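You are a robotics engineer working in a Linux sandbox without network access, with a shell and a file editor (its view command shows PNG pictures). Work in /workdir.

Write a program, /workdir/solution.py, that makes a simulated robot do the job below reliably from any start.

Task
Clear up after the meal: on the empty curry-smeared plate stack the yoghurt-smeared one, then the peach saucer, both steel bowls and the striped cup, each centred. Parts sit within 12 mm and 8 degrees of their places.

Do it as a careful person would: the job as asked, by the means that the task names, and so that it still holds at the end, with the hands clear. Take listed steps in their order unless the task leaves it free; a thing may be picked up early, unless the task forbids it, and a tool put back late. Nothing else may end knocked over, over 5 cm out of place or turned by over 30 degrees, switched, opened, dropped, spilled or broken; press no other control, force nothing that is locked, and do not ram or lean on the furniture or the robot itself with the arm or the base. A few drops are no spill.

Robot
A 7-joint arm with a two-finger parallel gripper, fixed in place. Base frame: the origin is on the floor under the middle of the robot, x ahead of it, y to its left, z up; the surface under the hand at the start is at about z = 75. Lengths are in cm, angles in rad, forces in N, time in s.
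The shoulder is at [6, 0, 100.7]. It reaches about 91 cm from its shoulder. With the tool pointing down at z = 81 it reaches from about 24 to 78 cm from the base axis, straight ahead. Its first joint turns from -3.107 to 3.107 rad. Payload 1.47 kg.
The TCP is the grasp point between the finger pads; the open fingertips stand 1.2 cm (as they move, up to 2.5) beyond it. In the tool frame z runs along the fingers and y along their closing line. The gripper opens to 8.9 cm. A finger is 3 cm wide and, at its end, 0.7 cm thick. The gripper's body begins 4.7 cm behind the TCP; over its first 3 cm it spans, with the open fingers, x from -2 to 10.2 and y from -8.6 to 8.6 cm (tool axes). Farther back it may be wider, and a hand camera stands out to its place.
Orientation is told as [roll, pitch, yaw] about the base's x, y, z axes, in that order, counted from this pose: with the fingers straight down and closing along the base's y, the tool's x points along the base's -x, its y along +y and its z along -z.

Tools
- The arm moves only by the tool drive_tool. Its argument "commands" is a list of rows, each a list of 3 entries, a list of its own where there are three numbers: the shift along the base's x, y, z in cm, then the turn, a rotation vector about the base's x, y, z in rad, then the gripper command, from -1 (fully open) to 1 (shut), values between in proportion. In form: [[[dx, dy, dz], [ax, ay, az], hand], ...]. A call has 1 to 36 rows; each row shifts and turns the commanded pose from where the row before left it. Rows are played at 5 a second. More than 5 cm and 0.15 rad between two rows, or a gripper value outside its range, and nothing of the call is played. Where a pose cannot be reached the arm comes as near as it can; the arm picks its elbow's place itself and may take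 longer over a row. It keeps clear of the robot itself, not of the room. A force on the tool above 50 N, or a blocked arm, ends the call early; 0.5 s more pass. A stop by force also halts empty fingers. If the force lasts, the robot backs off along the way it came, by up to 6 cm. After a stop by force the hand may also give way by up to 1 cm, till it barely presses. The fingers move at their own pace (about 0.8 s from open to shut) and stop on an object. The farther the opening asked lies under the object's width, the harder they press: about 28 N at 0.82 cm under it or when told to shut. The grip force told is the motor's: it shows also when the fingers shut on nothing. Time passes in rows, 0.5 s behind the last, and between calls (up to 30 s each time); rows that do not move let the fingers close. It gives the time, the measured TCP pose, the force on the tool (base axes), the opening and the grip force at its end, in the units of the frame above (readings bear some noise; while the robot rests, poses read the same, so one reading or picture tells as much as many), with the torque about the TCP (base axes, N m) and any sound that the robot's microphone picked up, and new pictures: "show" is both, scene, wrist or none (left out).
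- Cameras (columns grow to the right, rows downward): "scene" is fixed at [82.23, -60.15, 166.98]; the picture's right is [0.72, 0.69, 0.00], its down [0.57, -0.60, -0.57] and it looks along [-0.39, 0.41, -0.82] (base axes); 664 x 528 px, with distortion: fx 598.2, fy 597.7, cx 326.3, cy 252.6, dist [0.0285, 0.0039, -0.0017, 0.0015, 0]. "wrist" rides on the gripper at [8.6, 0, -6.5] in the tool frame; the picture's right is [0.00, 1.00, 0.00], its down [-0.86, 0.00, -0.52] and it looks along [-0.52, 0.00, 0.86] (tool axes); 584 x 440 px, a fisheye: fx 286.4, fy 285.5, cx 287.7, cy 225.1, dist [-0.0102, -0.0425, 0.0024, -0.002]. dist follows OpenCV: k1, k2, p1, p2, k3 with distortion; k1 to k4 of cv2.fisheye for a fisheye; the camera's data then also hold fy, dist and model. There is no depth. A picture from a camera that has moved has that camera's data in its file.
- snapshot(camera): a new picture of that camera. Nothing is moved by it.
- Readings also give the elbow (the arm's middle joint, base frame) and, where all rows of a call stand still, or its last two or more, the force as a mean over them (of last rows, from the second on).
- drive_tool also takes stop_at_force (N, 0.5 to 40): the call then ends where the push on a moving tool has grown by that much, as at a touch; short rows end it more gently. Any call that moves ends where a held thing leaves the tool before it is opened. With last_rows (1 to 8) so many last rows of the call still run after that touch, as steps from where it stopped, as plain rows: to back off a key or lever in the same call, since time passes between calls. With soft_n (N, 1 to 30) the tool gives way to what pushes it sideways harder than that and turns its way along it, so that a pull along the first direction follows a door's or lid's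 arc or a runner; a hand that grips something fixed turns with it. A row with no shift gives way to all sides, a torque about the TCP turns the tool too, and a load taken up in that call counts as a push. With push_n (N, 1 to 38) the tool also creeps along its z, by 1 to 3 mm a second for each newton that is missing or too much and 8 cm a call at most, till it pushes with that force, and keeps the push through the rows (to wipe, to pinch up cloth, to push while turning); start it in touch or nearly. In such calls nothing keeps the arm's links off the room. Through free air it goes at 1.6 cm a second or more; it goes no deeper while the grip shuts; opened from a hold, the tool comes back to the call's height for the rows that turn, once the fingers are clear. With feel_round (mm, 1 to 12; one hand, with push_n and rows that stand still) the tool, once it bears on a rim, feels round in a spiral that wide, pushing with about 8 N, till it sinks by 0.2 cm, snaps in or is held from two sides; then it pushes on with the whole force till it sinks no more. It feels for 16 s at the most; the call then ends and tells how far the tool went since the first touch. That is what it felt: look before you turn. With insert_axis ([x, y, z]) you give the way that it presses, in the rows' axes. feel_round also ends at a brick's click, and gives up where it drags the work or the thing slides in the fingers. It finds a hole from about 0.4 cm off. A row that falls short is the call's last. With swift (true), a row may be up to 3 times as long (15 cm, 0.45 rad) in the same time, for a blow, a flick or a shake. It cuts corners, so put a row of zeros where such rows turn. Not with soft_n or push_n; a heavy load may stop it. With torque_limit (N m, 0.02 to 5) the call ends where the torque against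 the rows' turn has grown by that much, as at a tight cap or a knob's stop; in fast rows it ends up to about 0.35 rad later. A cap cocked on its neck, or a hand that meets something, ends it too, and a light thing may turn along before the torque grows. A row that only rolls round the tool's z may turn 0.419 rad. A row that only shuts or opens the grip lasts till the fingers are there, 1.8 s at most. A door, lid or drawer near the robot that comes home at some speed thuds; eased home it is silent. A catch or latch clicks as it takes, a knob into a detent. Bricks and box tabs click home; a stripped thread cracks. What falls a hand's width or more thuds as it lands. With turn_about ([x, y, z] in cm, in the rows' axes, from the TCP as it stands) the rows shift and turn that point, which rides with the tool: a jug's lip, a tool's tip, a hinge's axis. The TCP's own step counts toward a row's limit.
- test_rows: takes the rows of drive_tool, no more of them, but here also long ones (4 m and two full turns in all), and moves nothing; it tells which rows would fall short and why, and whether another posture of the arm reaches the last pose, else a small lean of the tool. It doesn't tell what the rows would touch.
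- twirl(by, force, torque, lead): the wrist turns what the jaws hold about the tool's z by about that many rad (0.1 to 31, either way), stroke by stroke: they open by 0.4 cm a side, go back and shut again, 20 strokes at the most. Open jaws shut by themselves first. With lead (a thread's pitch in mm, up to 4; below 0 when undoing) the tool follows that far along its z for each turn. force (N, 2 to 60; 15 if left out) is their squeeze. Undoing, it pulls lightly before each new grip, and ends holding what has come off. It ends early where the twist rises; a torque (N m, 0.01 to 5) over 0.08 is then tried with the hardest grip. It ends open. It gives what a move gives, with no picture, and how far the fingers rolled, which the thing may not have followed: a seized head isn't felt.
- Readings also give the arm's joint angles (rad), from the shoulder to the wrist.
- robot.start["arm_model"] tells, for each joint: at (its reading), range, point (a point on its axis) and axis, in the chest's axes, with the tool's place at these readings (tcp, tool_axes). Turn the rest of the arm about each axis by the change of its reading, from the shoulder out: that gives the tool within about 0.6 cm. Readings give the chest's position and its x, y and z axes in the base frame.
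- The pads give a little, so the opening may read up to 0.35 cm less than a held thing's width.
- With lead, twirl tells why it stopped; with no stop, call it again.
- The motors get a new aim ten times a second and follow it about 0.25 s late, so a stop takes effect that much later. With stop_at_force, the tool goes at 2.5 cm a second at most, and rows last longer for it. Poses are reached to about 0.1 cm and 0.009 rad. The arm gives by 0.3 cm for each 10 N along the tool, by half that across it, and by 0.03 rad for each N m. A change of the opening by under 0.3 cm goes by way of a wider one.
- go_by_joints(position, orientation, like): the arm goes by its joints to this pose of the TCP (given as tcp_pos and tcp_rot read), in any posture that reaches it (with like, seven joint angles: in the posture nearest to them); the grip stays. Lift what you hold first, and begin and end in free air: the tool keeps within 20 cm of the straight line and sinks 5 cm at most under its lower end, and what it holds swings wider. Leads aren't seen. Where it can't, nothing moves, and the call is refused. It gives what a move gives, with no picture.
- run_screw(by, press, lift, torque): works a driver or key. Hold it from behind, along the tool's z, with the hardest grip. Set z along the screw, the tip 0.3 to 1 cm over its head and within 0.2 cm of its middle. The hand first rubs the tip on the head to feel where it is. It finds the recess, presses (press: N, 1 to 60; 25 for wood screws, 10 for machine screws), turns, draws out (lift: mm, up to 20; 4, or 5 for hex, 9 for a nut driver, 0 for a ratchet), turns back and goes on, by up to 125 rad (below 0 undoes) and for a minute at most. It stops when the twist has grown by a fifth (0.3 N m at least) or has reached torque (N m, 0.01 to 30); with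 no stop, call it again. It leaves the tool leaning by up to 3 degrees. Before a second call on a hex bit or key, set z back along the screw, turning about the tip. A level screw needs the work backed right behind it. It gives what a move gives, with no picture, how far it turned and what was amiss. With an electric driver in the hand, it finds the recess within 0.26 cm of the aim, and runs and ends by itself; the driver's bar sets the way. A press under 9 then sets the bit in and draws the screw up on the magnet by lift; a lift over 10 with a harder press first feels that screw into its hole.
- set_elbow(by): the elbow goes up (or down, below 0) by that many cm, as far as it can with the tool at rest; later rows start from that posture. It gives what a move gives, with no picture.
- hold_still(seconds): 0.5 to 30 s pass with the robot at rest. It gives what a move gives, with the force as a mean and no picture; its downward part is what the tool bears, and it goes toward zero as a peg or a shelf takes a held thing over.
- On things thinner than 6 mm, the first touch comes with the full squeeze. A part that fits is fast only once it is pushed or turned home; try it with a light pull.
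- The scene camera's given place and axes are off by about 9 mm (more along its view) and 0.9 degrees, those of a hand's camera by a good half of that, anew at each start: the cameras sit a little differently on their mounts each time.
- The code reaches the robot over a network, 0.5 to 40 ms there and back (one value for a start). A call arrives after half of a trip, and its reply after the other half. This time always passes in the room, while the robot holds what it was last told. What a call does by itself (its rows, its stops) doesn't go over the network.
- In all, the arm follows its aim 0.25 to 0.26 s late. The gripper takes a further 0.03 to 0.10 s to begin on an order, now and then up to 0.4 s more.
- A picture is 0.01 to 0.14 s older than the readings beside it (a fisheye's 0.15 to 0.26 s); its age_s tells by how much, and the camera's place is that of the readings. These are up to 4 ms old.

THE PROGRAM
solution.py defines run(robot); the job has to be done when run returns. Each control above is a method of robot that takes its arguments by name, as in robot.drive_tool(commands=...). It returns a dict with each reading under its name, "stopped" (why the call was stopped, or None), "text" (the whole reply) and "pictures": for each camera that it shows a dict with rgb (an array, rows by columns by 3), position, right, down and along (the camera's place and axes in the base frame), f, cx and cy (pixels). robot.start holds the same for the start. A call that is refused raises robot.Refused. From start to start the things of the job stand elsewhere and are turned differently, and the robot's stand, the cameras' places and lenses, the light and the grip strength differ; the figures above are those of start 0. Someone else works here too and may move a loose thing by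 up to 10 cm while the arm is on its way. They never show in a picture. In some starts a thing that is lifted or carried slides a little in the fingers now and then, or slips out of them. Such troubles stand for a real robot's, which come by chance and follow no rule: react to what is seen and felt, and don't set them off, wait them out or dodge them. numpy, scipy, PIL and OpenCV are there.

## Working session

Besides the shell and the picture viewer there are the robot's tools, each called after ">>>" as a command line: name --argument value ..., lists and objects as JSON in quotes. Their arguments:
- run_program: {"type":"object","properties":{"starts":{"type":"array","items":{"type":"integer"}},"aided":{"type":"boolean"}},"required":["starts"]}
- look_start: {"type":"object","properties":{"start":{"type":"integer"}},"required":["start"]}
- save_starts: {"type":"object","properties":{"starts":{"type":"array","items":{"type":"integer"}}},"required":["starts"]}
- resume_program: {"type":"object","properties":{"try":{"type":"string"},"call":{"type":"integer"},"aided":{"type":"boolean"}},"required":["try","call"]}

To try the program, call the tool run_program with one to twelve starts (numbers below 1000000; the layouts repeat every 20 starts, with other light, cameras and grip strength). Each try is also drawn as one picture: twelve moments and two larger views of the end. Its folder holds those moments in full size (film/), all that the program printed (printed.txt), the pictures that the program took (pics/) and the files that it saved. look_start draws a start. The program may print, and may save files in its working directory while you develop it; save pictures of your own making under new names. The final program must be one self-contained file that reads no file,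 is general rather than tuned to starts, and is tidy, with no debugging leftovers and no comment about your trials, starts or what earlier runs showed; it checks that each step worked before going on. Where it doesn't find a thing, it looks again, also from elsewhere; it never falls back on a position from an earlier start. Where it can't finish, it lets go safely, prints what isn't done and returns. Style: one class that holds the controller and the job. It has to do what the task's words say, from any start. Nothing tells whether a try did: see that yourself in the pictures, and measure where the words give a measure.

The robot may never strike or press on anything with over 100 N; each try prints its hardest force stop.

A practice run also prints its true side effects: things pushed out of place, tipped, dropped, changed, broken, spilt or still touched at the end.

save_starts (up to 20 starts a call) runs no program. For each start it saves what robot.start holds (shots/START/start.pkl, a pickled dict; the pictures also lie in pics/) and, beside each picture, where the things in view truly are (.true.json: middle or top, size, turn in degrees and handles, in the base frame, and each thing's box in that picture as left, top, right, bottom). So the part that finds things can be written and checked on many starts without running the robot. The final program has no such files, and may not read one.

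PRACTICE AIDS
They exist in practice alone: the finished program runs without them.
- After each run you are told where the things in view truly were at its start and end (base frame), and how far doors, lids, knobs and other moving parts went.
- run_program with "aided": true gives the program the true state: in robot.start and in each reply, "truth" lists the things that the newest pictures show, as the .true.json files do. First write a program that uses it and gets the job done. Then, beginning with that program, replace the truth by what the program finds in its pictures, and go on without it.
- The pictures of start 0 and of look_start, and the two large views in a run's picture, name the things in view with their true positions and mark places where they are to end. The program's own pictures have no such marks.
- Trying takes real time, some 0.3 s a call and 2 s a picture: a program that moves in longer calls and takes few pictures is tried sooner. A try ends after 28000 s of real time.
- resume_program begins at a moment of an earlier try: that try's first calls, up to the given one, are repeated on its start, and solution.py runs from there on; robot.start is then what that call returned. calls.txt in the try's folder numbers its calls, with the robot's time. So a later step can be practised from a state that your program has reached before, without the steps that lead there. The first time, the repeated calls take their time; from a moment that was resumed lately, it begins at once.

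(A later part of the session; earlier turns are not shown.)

View /workdir/v/m0.png

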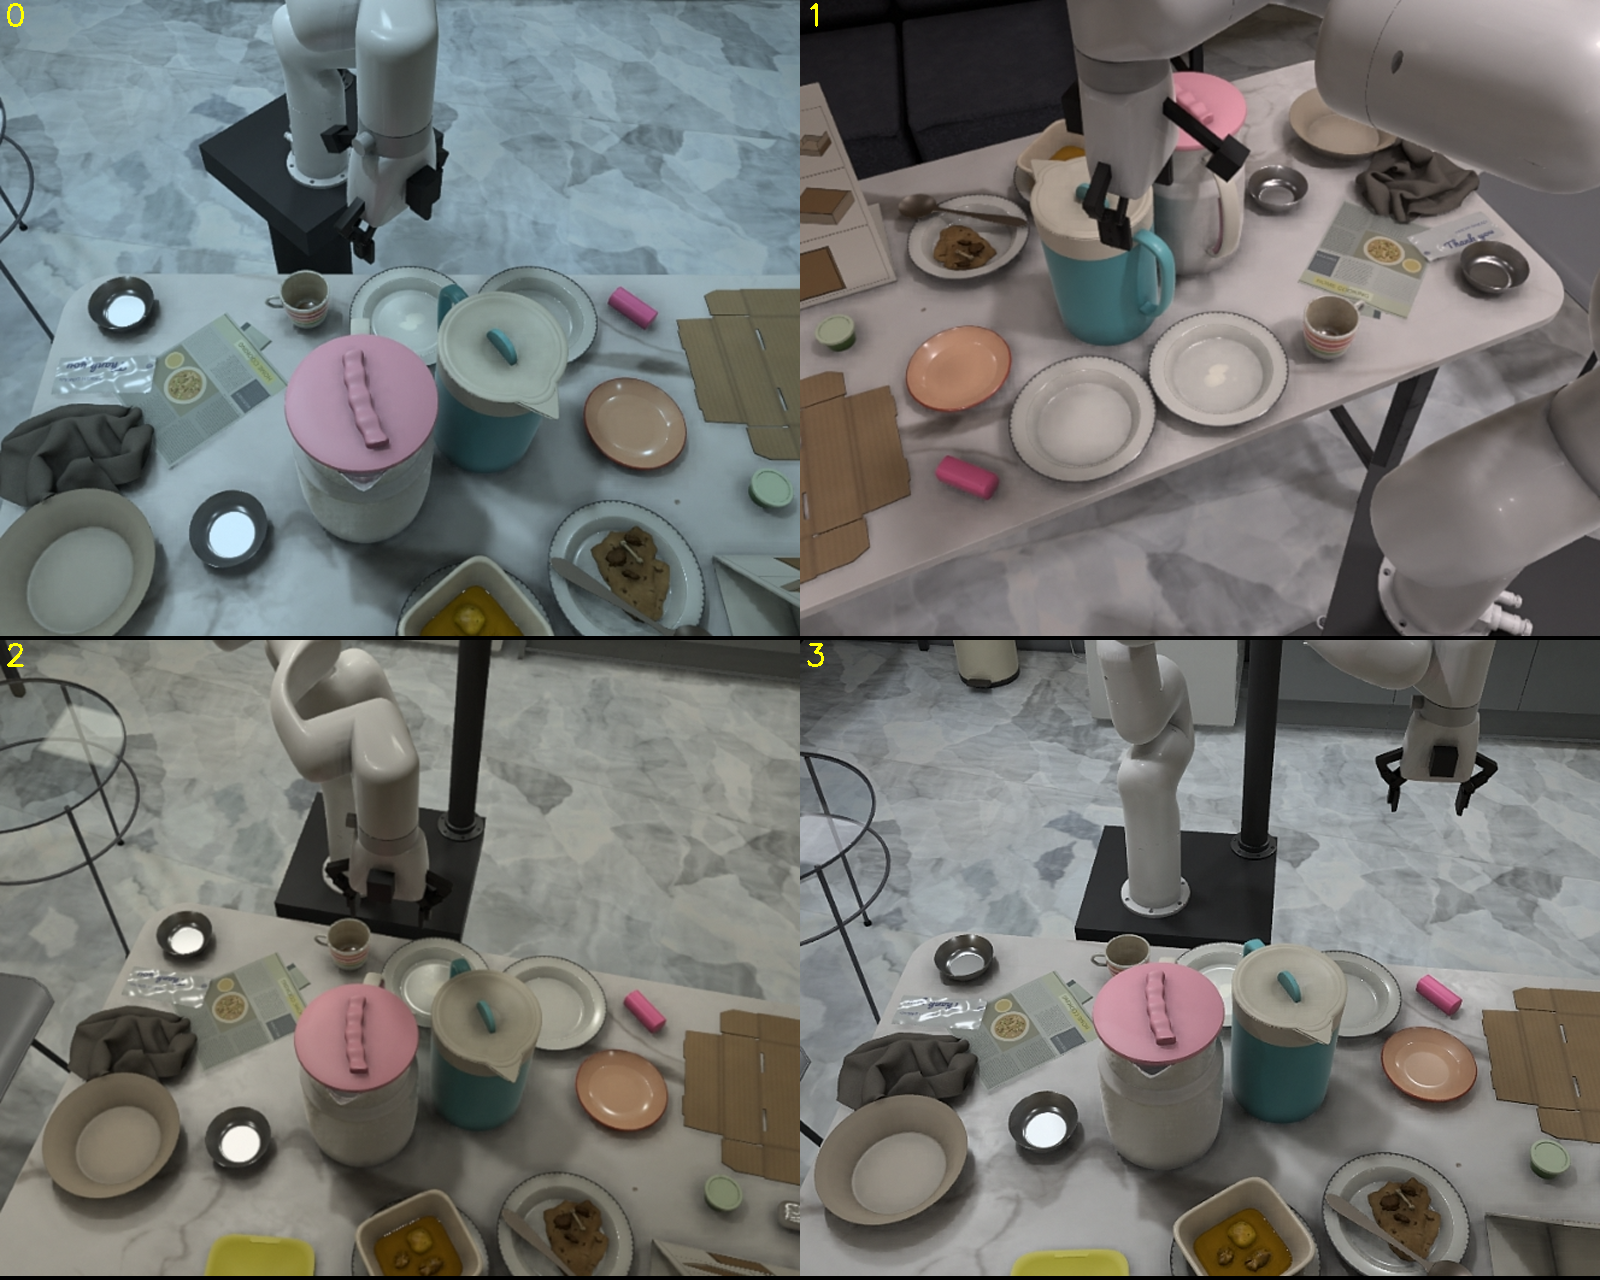

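View /workdir/v/m1.png

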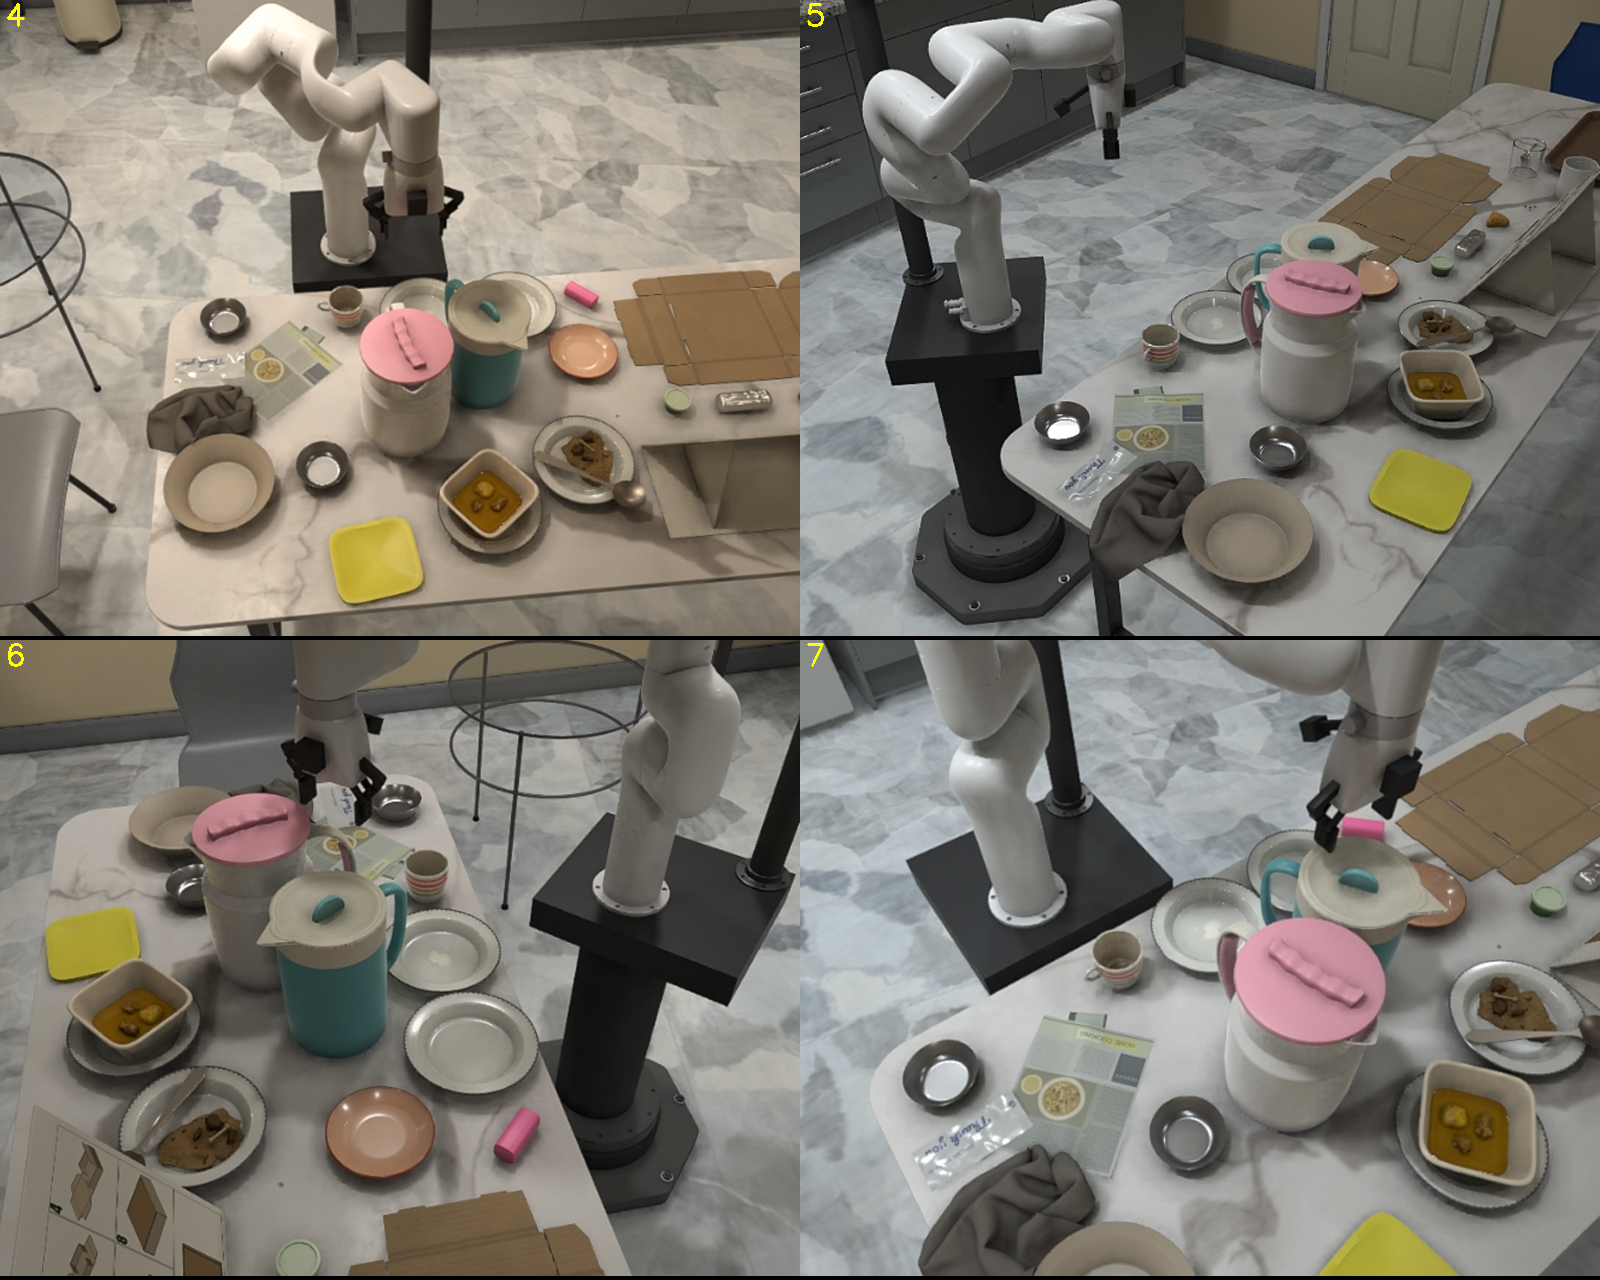

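View /workdir/v/m2.png

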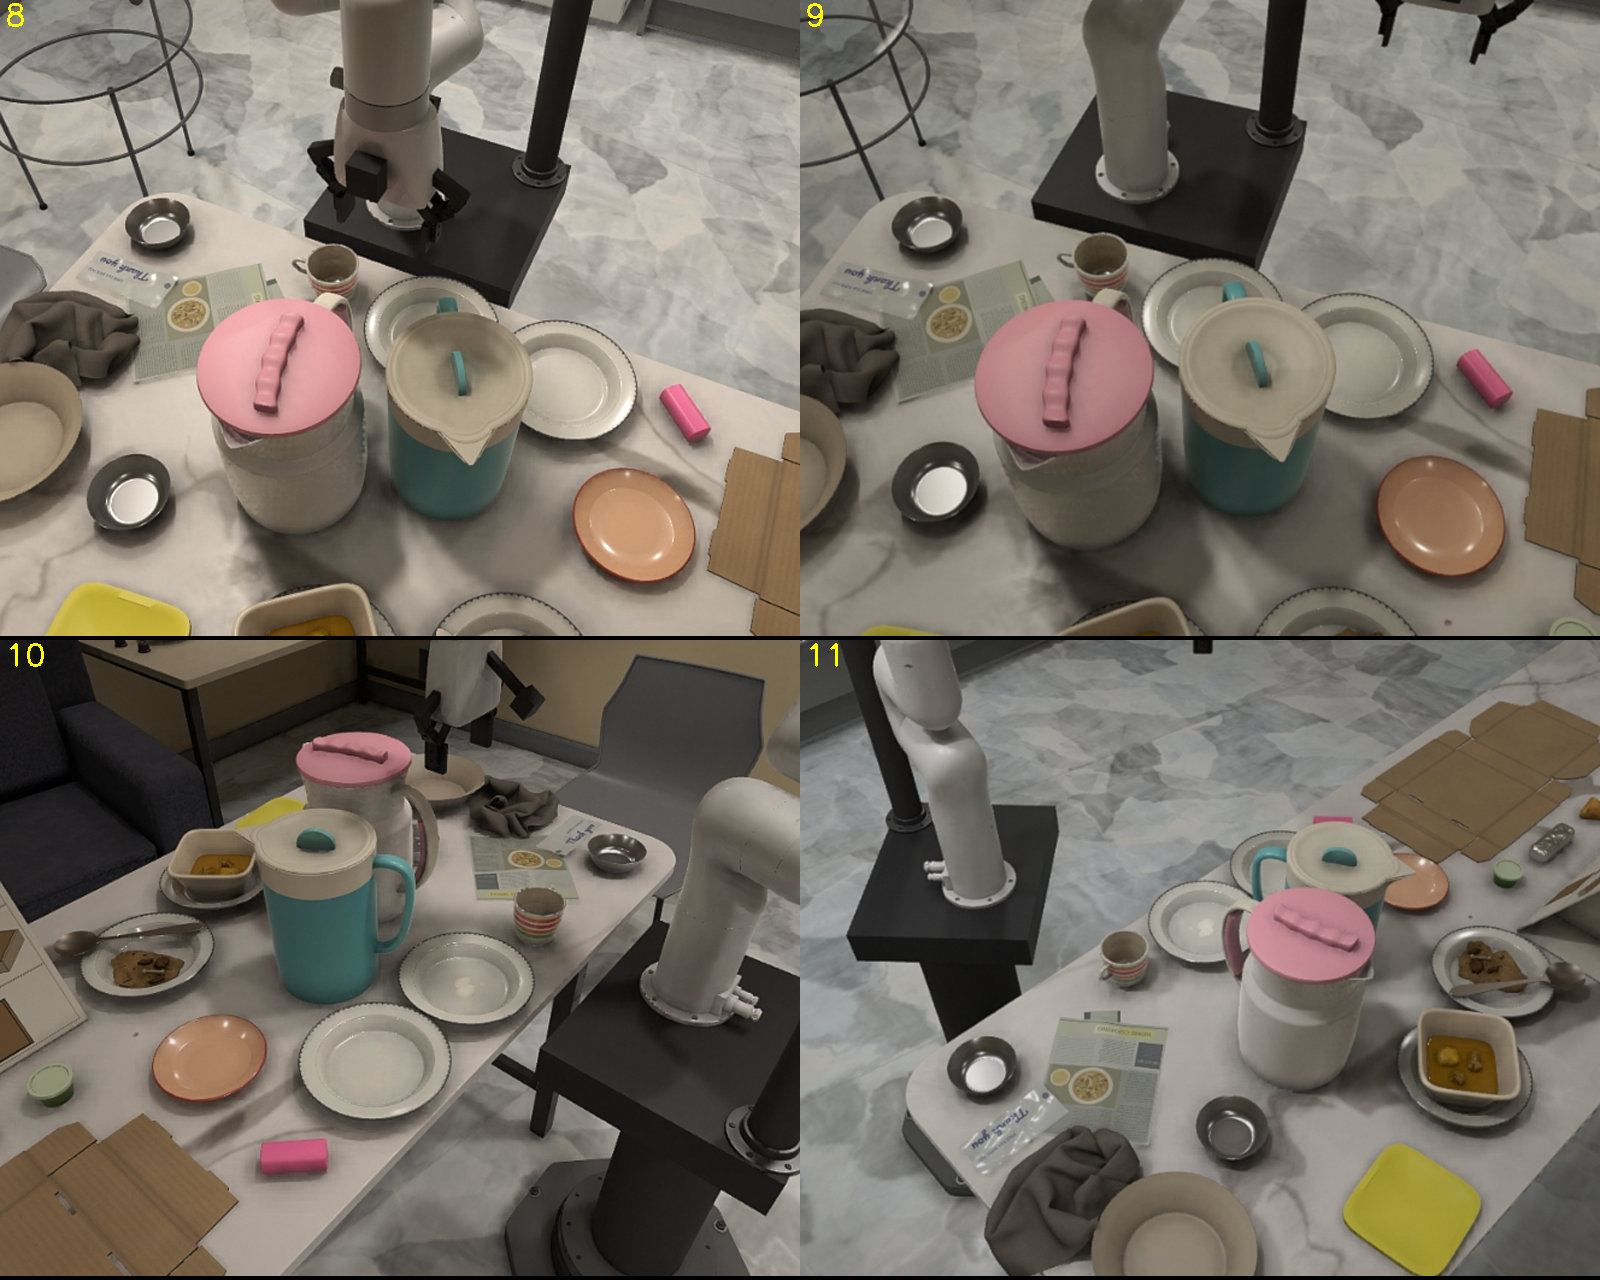

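View /workdir/v/m4.png

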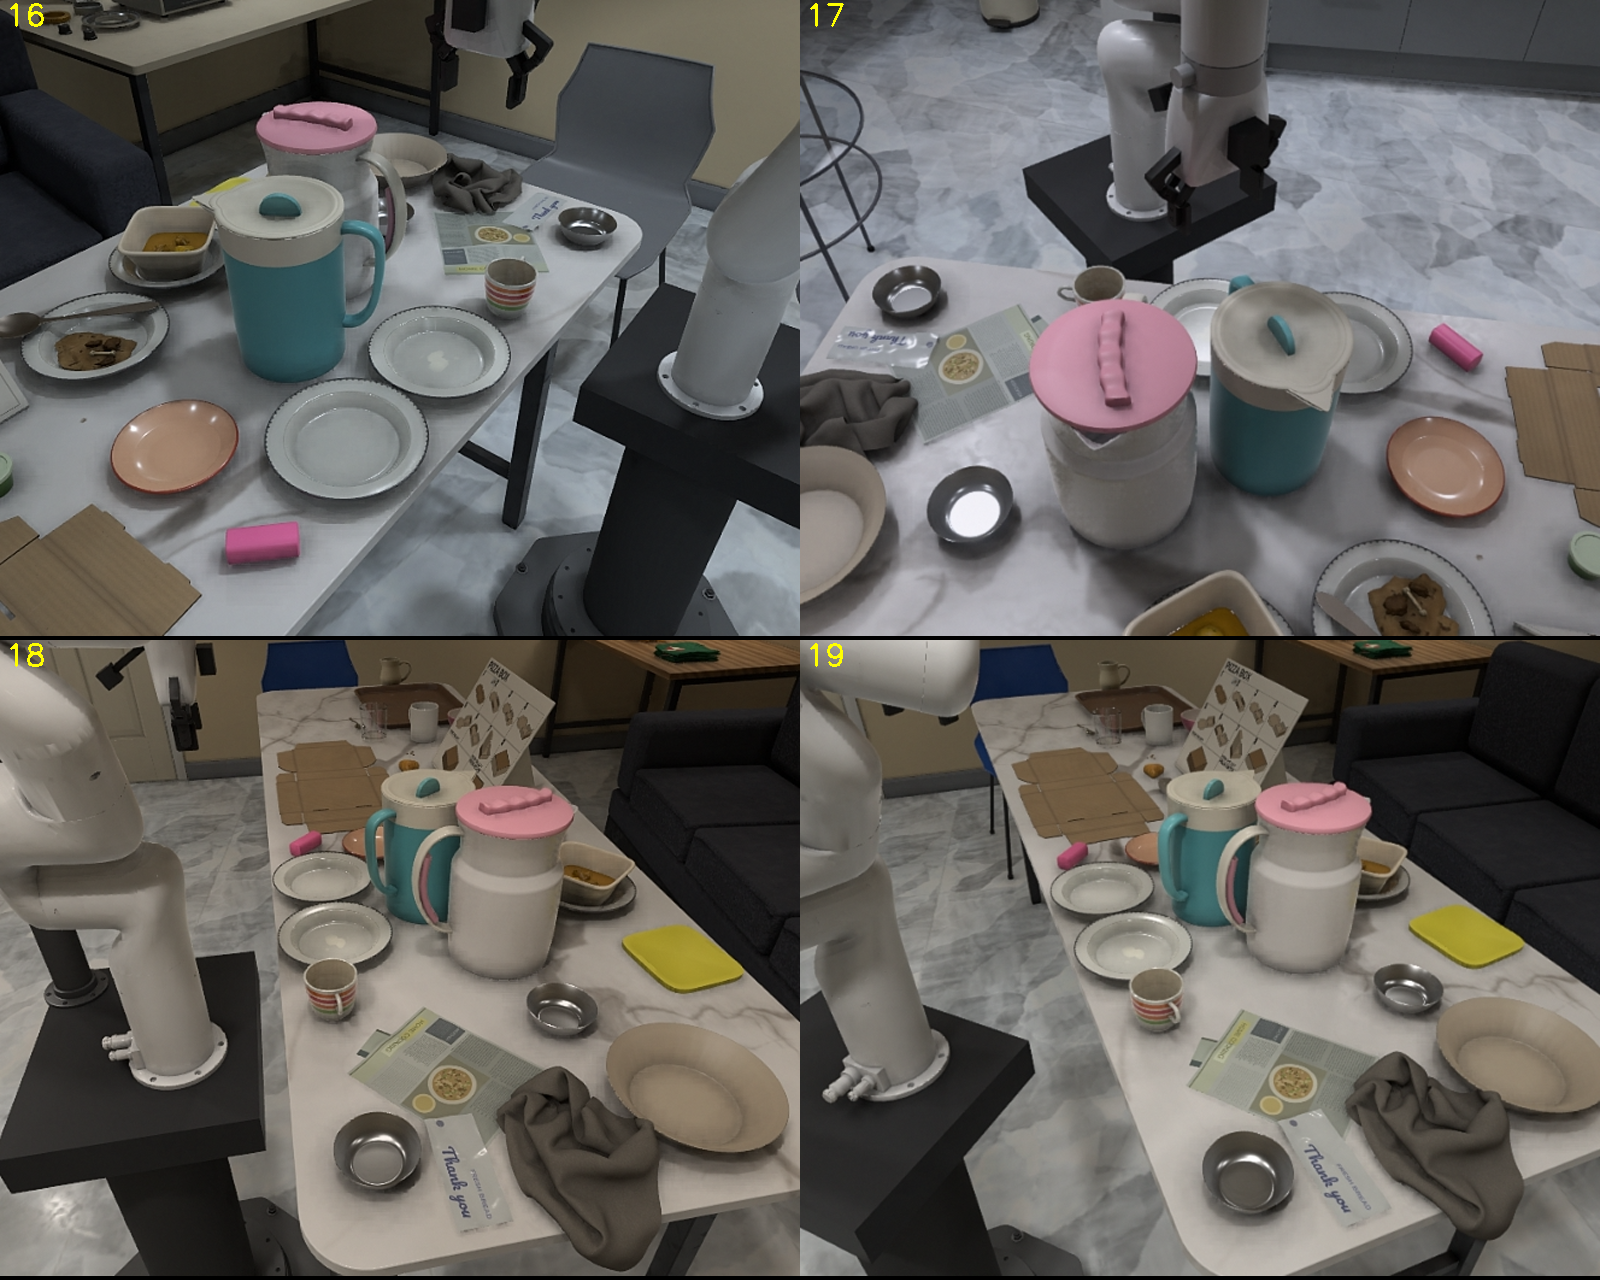

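```bash
cd /workdir; cat > mont2.py <<'E'
import pickle,cv2,numpy as np,json
def get(s,c): return pickle.load(open(f'shots/{s}/start.pkl','rb'))['pictures'][c]['rgb'][:,:,::-1].copy()
ims=[get(s,'wrist') for s in (0,2,3,7,14,16)]
cv2.imwrite('v/w.png',np.vstack([np.hstack(ims[:3]),np.hstack(ims[3:])]))
a=get(16,'scene')[130:440,70:470]; b=get(18,'scene')[90:400,200:600]
cv2.imwrite('v/z.png',cv2.resize(np.hstack([a,b]),None,fx=2.2,fy=2.2,interpolation=cv2.INTER_CUBIC))
E
python3 mont2.py
```

```text
(no output)
```

View /workdir/v/w.png

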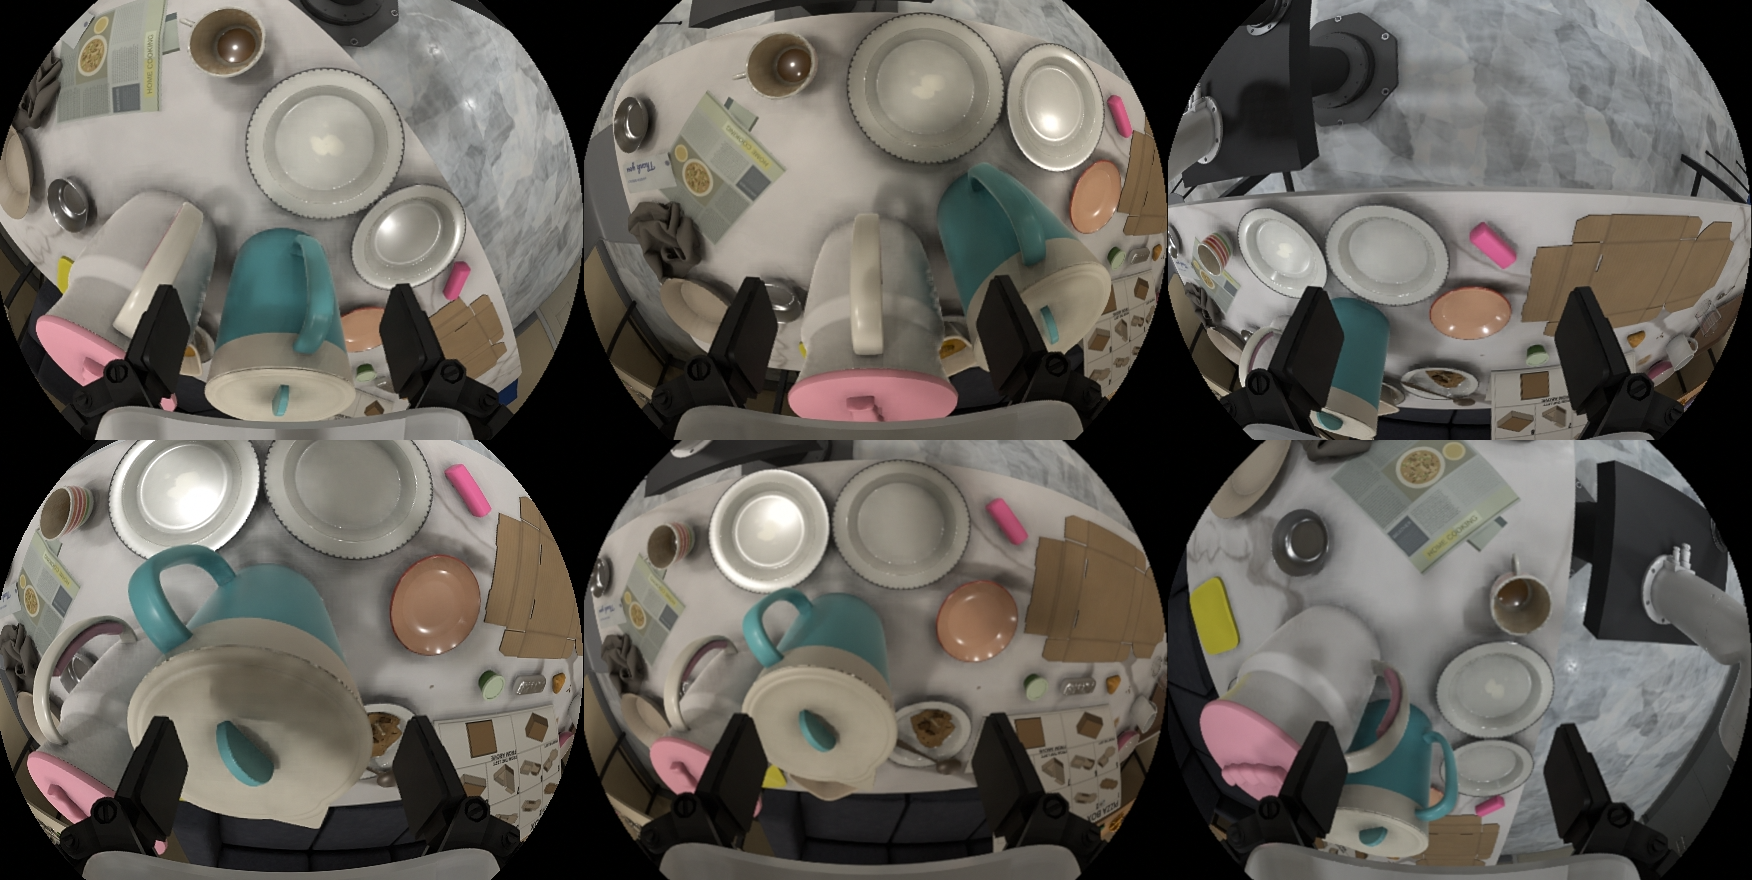

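View /workdir/v/z.png

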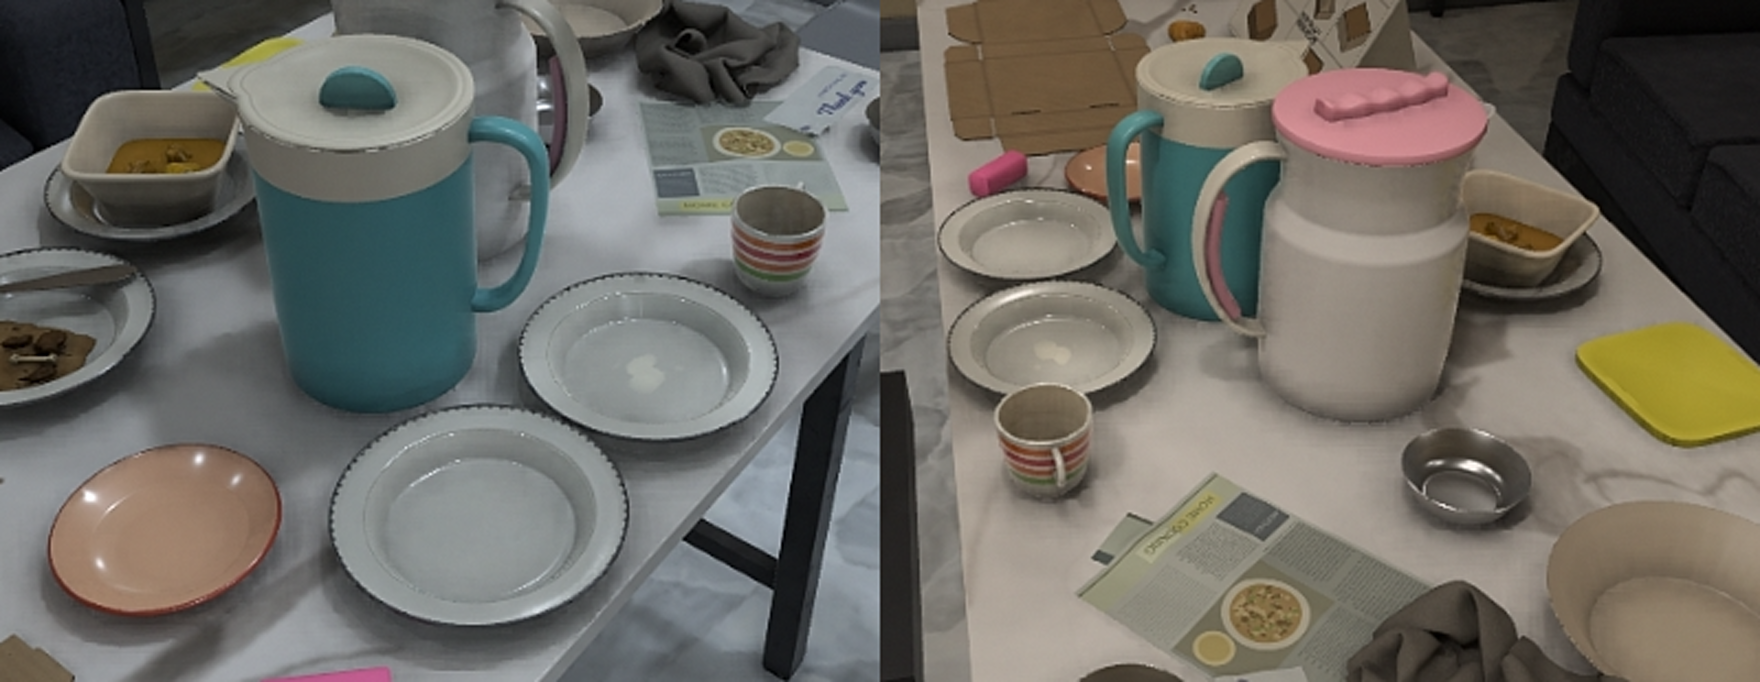

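```bash
cd /workdir; cat > lib.py <<'E'
import numpy as np, cv2, pickle, time
from scipy.spatial.transform import Rotation as Rot
R0=np.diag([-1.,1,-1])
def rot_of(r): return Rot.from_euler('xyz',r['tcp_rot']).as_matrix()@R0
def Rz(a): return Rot.from_rotvec([0,0,a]).as_matrix()
def Rv(v): return Rot.from_rotvec(v).as_matrix()
def unit(a): return np.array([np.cos(a),np.sin(a),0.])
class Dev:
    def __init__(s,robot):
        s.robot=robot; s.r=robot.start; s.grip=-1.; s.log=[]; s.truth=robot.start.get('truth'); s.n=0
    @property
    def p(s): return np.array(s.r['tcp_pos'],float)
    @property
    def R(s): return rot_of(s.r)
    def keep(s,r,tag=''):
        if 'tcp_pos' in r: s.r=r
        if r.get('truth'): s.truth=r['truth']
        s.log.append((tag,{k:v for k,v in r.items()}))
        return r
    def say(s,tag):
        r=s.r
        print(tag,'t',r['time_s'],'p',r['tcp_pos'],'rot',r['tcp_rot'],'F',r['contact_force'],'T',r['wrist_torque'],'gap',r['finger_gap'],r['finger_force'],'stop',r['stopped'],'q',r.get('joint angles'))
    def rows(s,p,R,step=4.,turn=.14,grip=None):
        d=np.array(p)-s.p; v=Rot.from_matrix(R@s.R.T).as_rotvec()
        n=max(1,int(np.ceil(max(np.linalg.norm(d)/step,np.linalg.norm(v)/turn))))
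        if grip is not None: s.grip=grip
        return [[(d/n).tolist(),(v/n).tolist(),float(s.grip)]]*n
    def go(s,p,R=None,step=4.,turn=.14,grip=None,tag='',**k):
        R=s.R if R is None else R
        rows=s.rows(p,R,step,turn,grip)
        while rows:
            r=s.keep(s.robot.drive_tool(commands=rows[:36],**k),tag); rows=rows[36:]
            if r['stopped']: break
        return r
    def gap(s,g,n=5,**k):
        s.grip=float(np.clip(1-2*g/8.9,-1,1))
        return s.keep(s.robot.drive_tool(commands=[[[0,0,0],[0,0,0],s.grip]]*n,**k))
    def snap(s,cam,tag=''):
        r=s.robot.snapshot(camera=cam)
        r=dict(r); r['pose']=(s.p,s.R)
        if r.get('truth'): s.truth=r['truth']
        s.log.append((tag,r)); return r
    def thing(s,name):
        return [t for t in s.truth if t['name']==name]
    def save(s): pickle.dump(s.log,open('log.pkl','wb'))
E
cat > e1.py <<'E'
def run(robot):
    d=Dev(robot)
    try:
        T={t['name']:np.array(t['centre']) for t in d.truth}
        print(T)
        d.go(d.p+[0,0,5]); d.say('up')
        c=T['curry plate']
        # closing line along x (radial), probing along the line toward -x
        R=Rz(np.pi/2)@R0
        d.go([c[0],c[1],108],R); d.say('above'); print(d.r['text'])
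        d.snap('wrist','a')
        d.go([c[0],c[1],92],R); r=d.snap('wrist','b'); print(r.keys(), r['text'])
        d.go([c[0],c[1],83],R); d.snap('wrist','c'); d.snap('scene','c')
        d.gap(0); d.say('shut'); d.snap('wrist','d'); d.snap('scene','d')
        for x in (0,3,4,4.5,5,5.5,6,6.5,7,7.5,8,8.5,9,9.5,10.5):
            d.go([c[0]-x,c[1],81.5],R)
            d.go([c[0]-x,c[1],76.5],R,step=.25,stop_at_force=1.5); d.say('probe %.1f'%x)
            d.go([c[0]-x,c[1],81.5],R)
        d.gap(8.9)
        d.go([c[0],c[1],92],R); d.snap('wrist','e')
    finally:
        d.save()
E
cat lib.py e1.py > solution.py
```

```text
(no output)
```

>>> run_program --starts '[10]' --aided true

```text
start 10: the program ran to its end; ended at 79 s after 59 calls; force stops 0; side effects: none; picture: runs/002_start10/film.png
truly, at the start (base frame, cm): curry plate middle [29.6, 38.3, 76.4], turned -50.0 degrees; yoghurt plate middle [29.6, 19.5, 76.4], turned -15.0 degrees; peach saucer middle [45.7, 50.8, 76.1], turned -92.0 degrees; steel bowl middle [28.4, -21.9, 76.5], turned -91.0 degrees; steel bowl middle [57.4, -2.8, 76.5], turned -88.0 degrees; striped cup middle [28.4, 2.6, 78.4], turned -80.0 degrees; jug lid middle [55.1, 13.0, 99.7], turned 2.0 degrees; jug lid middle [48.2, 29.8, 97.0], turned 28.0 degrees; water jug middle [52.9, 12.9, 86.9], turned 2.0 degrees; water jug middle [46.0, 28.6, 85.9], turned 28.0 degrees; paper scrap middle [32.5, -4.7, 75.1], its own corners [[32.8, -1.4, 75.0], [29.2, -5.5, 75.0], [32.3, -8.1, 75.0], [35.8, -3.9, 75.0]], 100% lying open; newspaper sheet middle [40.3, -11.1, 75.1], its own corners [[40.1, 1.8, 75.1], [27.6, -8.8, 75.2], [40.5, -24.0, 75.0], [53.0, -13.4, 75.3]], 100% lying open; plastic wrapper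 middle [38.6, -25.0, 75.2], its own corners [[35.5, -18.1, 75.5], [35.7, -32.0, 75.2], [41.7, -31.9, 75.0], [41.4, -18.0, 75.2]], 100% lying open; potato piece middle [72.7, 25.3, 77.7], turned -128.0 degrees
truly, at the end (base frame, cm): curry plate middle [29.5, 38.2, 76.4], turned -52.0 degrees; yoghurt plate middle [29.6, 19.5, 76.4], turned -15.0 degrees; peach saucer middle [45.7, 50.8, 76.1], turned -92.0 degrees; steel bowl middle [28.4, -21.9, 76.5], turned -91.0 degrees; steel bowl middle [57.4, -2.8, 76.5], turned -88.0 degrees; striped cup middle [28.4, 2.6, 78.4], turned -80.0 degrees; jug lid middle [48.2, 29.8, 97.0], turned 28.0 degrees; water jug middle [46.0, 28.6, 85.9], turned 28.0 degrees; holder cap middle [25.5, 51.6, 76.4], turned -49.0 degrees; toothpick holder middle [27.9, 53.9, 76.4], turned -46.0 degrees; pizza box inner wall middle [37.5, 63.1, 75.1], turned to -0.0 degrees (shut 90.0, open 0.0); pizza box wall top middle [37.5, 66.0, 75.1], turned to -0.0 degrees (shut 90.0, open 0.0); pizza box left front ear middle [25.7, 69.1, 75.1], turned to -0.0 degrees (shut 90.0, open 0.0); water jug middle [52.9, 12.9, 86.9], turned 2.0 degrees; pizza box front wall middle [37.5, 69.0, 75.1], turned to -0.0 degrees (shut 90.0, open 0.0); jug lid middle [55.1, 13.0, 99.7], turned 2.0 degrees
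truly, parts that move: pizza box inner wall turns from 90 (shut) to 0 (open) degrees: -0 at the start, -0 to -0 on the way, -0 at the end; pizza box wall top turns from 90 (shut) to 0 (open) degrees: -0 at the start, -0 to -0 on the way, -0 at the end; pizza box left front ear turns from 90 (shut) to 0 (open) degrees: -0 at the start, -0 to -0 on the way, -0 at the end; pizza box front wall turns from 90 (shut) to 0 (open) degrees: -0 at the start, -0 to -0 on the way, -0 at the end; pizza box right front ear turns from 90 (shut) to 0 (open) degrees: -0 at the start, -0 to -0 on the way, -0 at the end; pizza box left side turns from 90 (shut) to 0 (open) degrees: 0 at the start, 0 to 0 on the way, 0 at the end
on the tool changed by as much as was asked; the commanded pose now lies on the row's line, as far along as the tool got q [2.892, -1.025, -1.651, 2.314, -1.192, 1.161, -2.747]
probe 7.0 t 52.8 p [22.72, 38.33, 79.76] rot [0.002, 0.001, 1.569] F [-0.7, -0.4, 1.5] T [0.01, -0.03, 0.01] gap 0.01 21.7 stop stopped in row 9: the force on the tool changed by as much as was asked; the commanded pose now lies on the row's line, as far along as the tool got q [2.883, -1.018, -1.644, 2.328, -1.19, 1.154, -2.742]
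probe 7.5 t 56.7 p [21.97, 38.24, 79.97] rot [0.002, 0.003, 1.567] F [-0.2, 0.1, 0.0] T [-0.04, 0.01, -0.02] gap 0.01 22.5 stop stopped in row 9: the force on the tool changed by as much as was asked; the commanded pose now lies on the row's line, as far along as the tool got q [2.885, -1.009, -1.635, 2.342, -1.18, 1.15, -2.728]
probe 8.0 t 60.3 p [21.58, 38.34, 80.08] rot [0.003, 0.003, 1.567] F [0.0, 0.6, -0.2] T [-0.02, -0.04, -0.02] gap 0.01 21.5 stop stopped in row 8: the force on the tool changed by as much as was asked; the commanded pose now lies on the row's line, as far along as the tool got q [2.892, -1.002, -1.632, 2.344, -1.173, 1.148, -2.721]
probe 8.5 t 63.7 p [21.07, 38.49, 80.22] rot [0.003, 0.004, 1.567] F [1.4, 0.5, 1.1] T [0.01, -0.01, 0.02] gap 0.01 22.1 stop stopped in row 7: the force on the tool changed by as much as was asked; the commanded pose now lies on the row's line, as far along as the tool got q [2.902, -0.995, -1.628, 2.346, -1.166, 1.145, -2.71]
probe 9.0 t 67.2 p [20.74, 38.37, 80.21] rot [0.001, 0.004, 1.567] F [0.9, 0.1, 1.3] T [0.05, -0.01, -0.01] gap 0.01 22.2 stop stopped in row 7: the force on the tool changed by as much as was asked; the commanded pose now lies on the row's line, as far along as the tool got q [2.901, -0.99, -1.627, 2.354, -1.164, 1.138, -2.704]
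probe 9.5 t 70.8 p [20.1, 38.28, 80.21] rot [0.005, 0.003, 1.573] F [0.0, 0.1, 0.9] T [0.01, 0.0, -0.01] gap 0.01 22.1 stop stopped in row 7: the force on the tool changed by as much as was asked; the commanded pose now lies on the row's line, as far along as the tool got q [2.904, -0.984, -1.623, 2.363, -1.159, 1.134, -2.698]
probe 10.5 t 74.8 p [19.19, 38.29, 79.45] rot [0.003, 0.005, 1.573] F [0.6, -0.5, 0.9] T [-0.02, -0.02, -0.03] gap 0.01 21.8 stop stopped in row 10: the force on the tool changed by as much as was asked; the commanded pose now lies on the row's line, as far along as the tool got q [2.929, -0.979, -1.644, 2.377, -1.173, 1.114, -2.669]
```

```bash
cd /workdir; ls runs/002_start10 runs/002_start10/*/ | head -40; cut -c1-135 runs/002_start10/printed.txt | head -50; cat > show.py <<'E'
import pickle,sys,cv2,numpy as np
L=pickle.load(open(sys.argv[1]+'/log.pkl','rb'))
cols=int(sys.argv[2]) if len(sys.argv)>2 else 3
sel=[int(x) for x in sys.argv[3].split(',')] if len(sys.argv)>3 else None
ims=[];k=0
for tag,r in L:
    for c,p in r.get('pictures',{}).items():
        if sel is None or k in sel:
            im=p['rgb'][:,:,::-1].copy()
            if c=='scene': im=cv2.resize(im,(553,440))
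            o=np.zeros((440,584,3),np.uint8); o[:,:im.shape[1]]=im
            cv2.putText(o,f'{k} {tag}',(3,18),0,.6,(0,255,255),2); ims.append(o)
        k+=1
while len(ims)%cols: ims.append(np.zeros_like(ims[0]))
cv2.imwrite('v/s.png',np.vstack([np.hstack(ims[i:i+cols]) for i in range(0,len(ims),cols)]))
E
python3 show.py runs/002_start10 3 1,2,3,4,5,6
```

```text
runs/002_start10:
calls.txt
film
film.png
log.pkl
pics
printed.txt
solution.py

runs/002_start10/film/:
00_0s.png
01_6s.png
02_9s.png
03_14s.png
04_25s.png
05_31s.png
06_41s.png
07_46s.png
08_58s.png
09_64s.png
10_75s.png
11_79s.png

runs/002_start10/pics/:
000_scene.json
000_scene.png
000_wrist.json
000_wrist.png
003_wrist.json
003_wrist.png
006_wrist.json
006_wrist.png
008_wrist.json
008_wrist.png
009_scene.json
009_scene.png
011_wrist.json
011_wrist.png
012_scene.json
012_scene.png
{'curry plate': array([29.6, 38.3, 76.4]), 'yoghurt plate': array([29.6, 19.5, 76.4]), 'peach saucer': array([45.7, 50.8, 76.1]), 'stee
up t 1.1 p [40.21, 8.61, 108.34] rot [0.0, -0.002, 0.0] F [0.9, -0.2, 0.2] T [0.02, 0.01, -0.04] gap 8.88 0.1 stop None q [1.206, -0.60
above t 4.0 p [29.76, 38.44, 107.93] rot [0.004, 0.002, 1.572] F [-0.1, -0.5, 0.3] T [-0.02, -0.03, 0.02] gap 8.88 0.0 stop None q [2.8
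time_s: 4.0
tcp_pos: [29.76, 38.44, 107.93]
tcp_rot: [0.004, 0.002, 1.572]
contact_force: [-0.1, -0.5, 0.3]
wrist_torque: [-0.02, -0.03, 0.02]
finger_gap: 8.88
finger_force: 0.0
joint angles: [2.815, -0.869, -1.166, 1.754, -0.792, 1.751, -3.063]
elbow: [27.43, -2.25, 121.3]
joints allow a turn about the tool's z of: [6.283, -0.175]
chest position: [-0.0, 0.01, 100.71]
chest axes: [[1.0, 0.0001, 0.0], [-0.0001, 1.0, -0.0001], [0.0, 0.0001, 1.0]]
dict_keys(['stopped', 'text', 'taken', 'truth', 'pictures', 'pose']) taken
shut t 9.2 p [29.8, 38.15, 83.05] rot [0.004, -0.001, 1.57] F [0.7, -0.2, 0.4] T [-0.04, 0.02, -0.01] gap 0.01 22.0 stop None q [2.8, -
probe 0.0 t 13.7 p [29.47, 38.79, 77.93] rot [0.004, -0.002, 1.571] F [0.0, 0.5, 0.4] T [0.02, -0.01, 0.01] gap 0.01 22.5 stop stopped 
probe 3.0 t 18.9 p [26.79, 38.26, 77.92] rot [0.003, -0.002, 1.571] F [-0.3, 0.1, 0.0] T [-0.02, -0.02, -0.01] gap 0.01 22.5 stop stopp
probe 4.0 t 24.3 p [25.59, 38.2, 77.94] rot [0.0, 0.005, 1.571] F [0.3, 0.4, 0.1] T [0.0, -0.01, 0.01] gap 0.01 21.9 stop stopped in ro
probe 4.5 t 29.8 p [25.17, 38.47, 77.93] rot [0.002, -0.003, 1.568] F [-0.6, -0.6, 0.1] T [-0.01, 0.01, 0.04] gap 0.01 22.1 stop stoppe
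probe 5.0 t 35.2 p [24.47, 38.22, 77.99] rot [-0.004, 0.003, 1.574] F [0.6, 0.4, -0.4] T [-0.01, 0.04, 0.02] gap 0.01 22.0 stop stopped
probe 5.5 t 40.4 p [24.19, 38.45, 78.41] rot [0.007, -0.002, 1.567] F [-0.7, 0.1, 0.5] T [-0.02, -0.03, 0.02] gap 0.01 22.2 stop stoppe
probe 6.0 t 44.9 p [23.62, 38.27, 79.06] rot [0.0, 0.004, 1.569] F [0.6, 0.4, -0.3] T [0.02, 0.01, -0.02] gap 0.01 22.8 stop stopped in
probe 6.5 t 48.8 p [23.07, 38.5, 79.68] rot [0.002, 0.005, 1.568] F [0.3, -0.1, 0.2] T [-0.01, 0.0, -0.01] gap 0.01 21.9 stop stopped i
probe 7.0 t 52.8 p [22.72, 38.33, 79.76] rot [0.002, 0.001, 1.569] F [-0.7, -0.4, 1.5] T [0.01, -0.03, 0.01] gap 0.01 21.7 stop stopped
probe 7.5 t 56.7 p [21.97, 38.24, 79.97] rot [0.002, 0.003, 1.567] F [-0.2, 0.1, 0.0] T [-0.04, 0.01, -0.02] gap 0.01 22.5 stop stopped
probe 8.0 t 60.3 p [21.58, 38.34, 80.08] rot [0.003, 0.003, 1.567] F [0.0, 0.6, -0.2] T [-0.02, -0.04, -0.02] gap 0.01 21.5 stop stoppe
probe 8.5 t 63.7 p [21.07, 38.49, 80.22] rot [0.003, 0.004, 1.567] F [1.4, 0.5, 1.1] T [0.01, -0.01, 0.02] gap 0.01 22.1 stop stopped i
probe 9.0 t 67.2 p [20.74, 38.37, 80.21] rot [0.001, 0.004, 1.567] F [0.9, 0.1, 1.3] T [0.05, -0.01, -0.01] gap 0.01 22.2 stop stopped 
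probe 9.5 t 70.8 p [20.1, 38.28, 80.21] rot [0.005, 0.003, 1.573] F [0.0, 0.1, 0.9] T [0.01, 0.0, -0.01] gap 0.01 22.1 stop stopped in 
probe 10.5 t 74.8 p [19.19, 38.29, 79.45] rot [0.003, 0.005, 1.573] F [0.6, -0.5, 0.9] T [-0.02, -0.02, -0.03] gap 0.01 21.8 stop stopp
```

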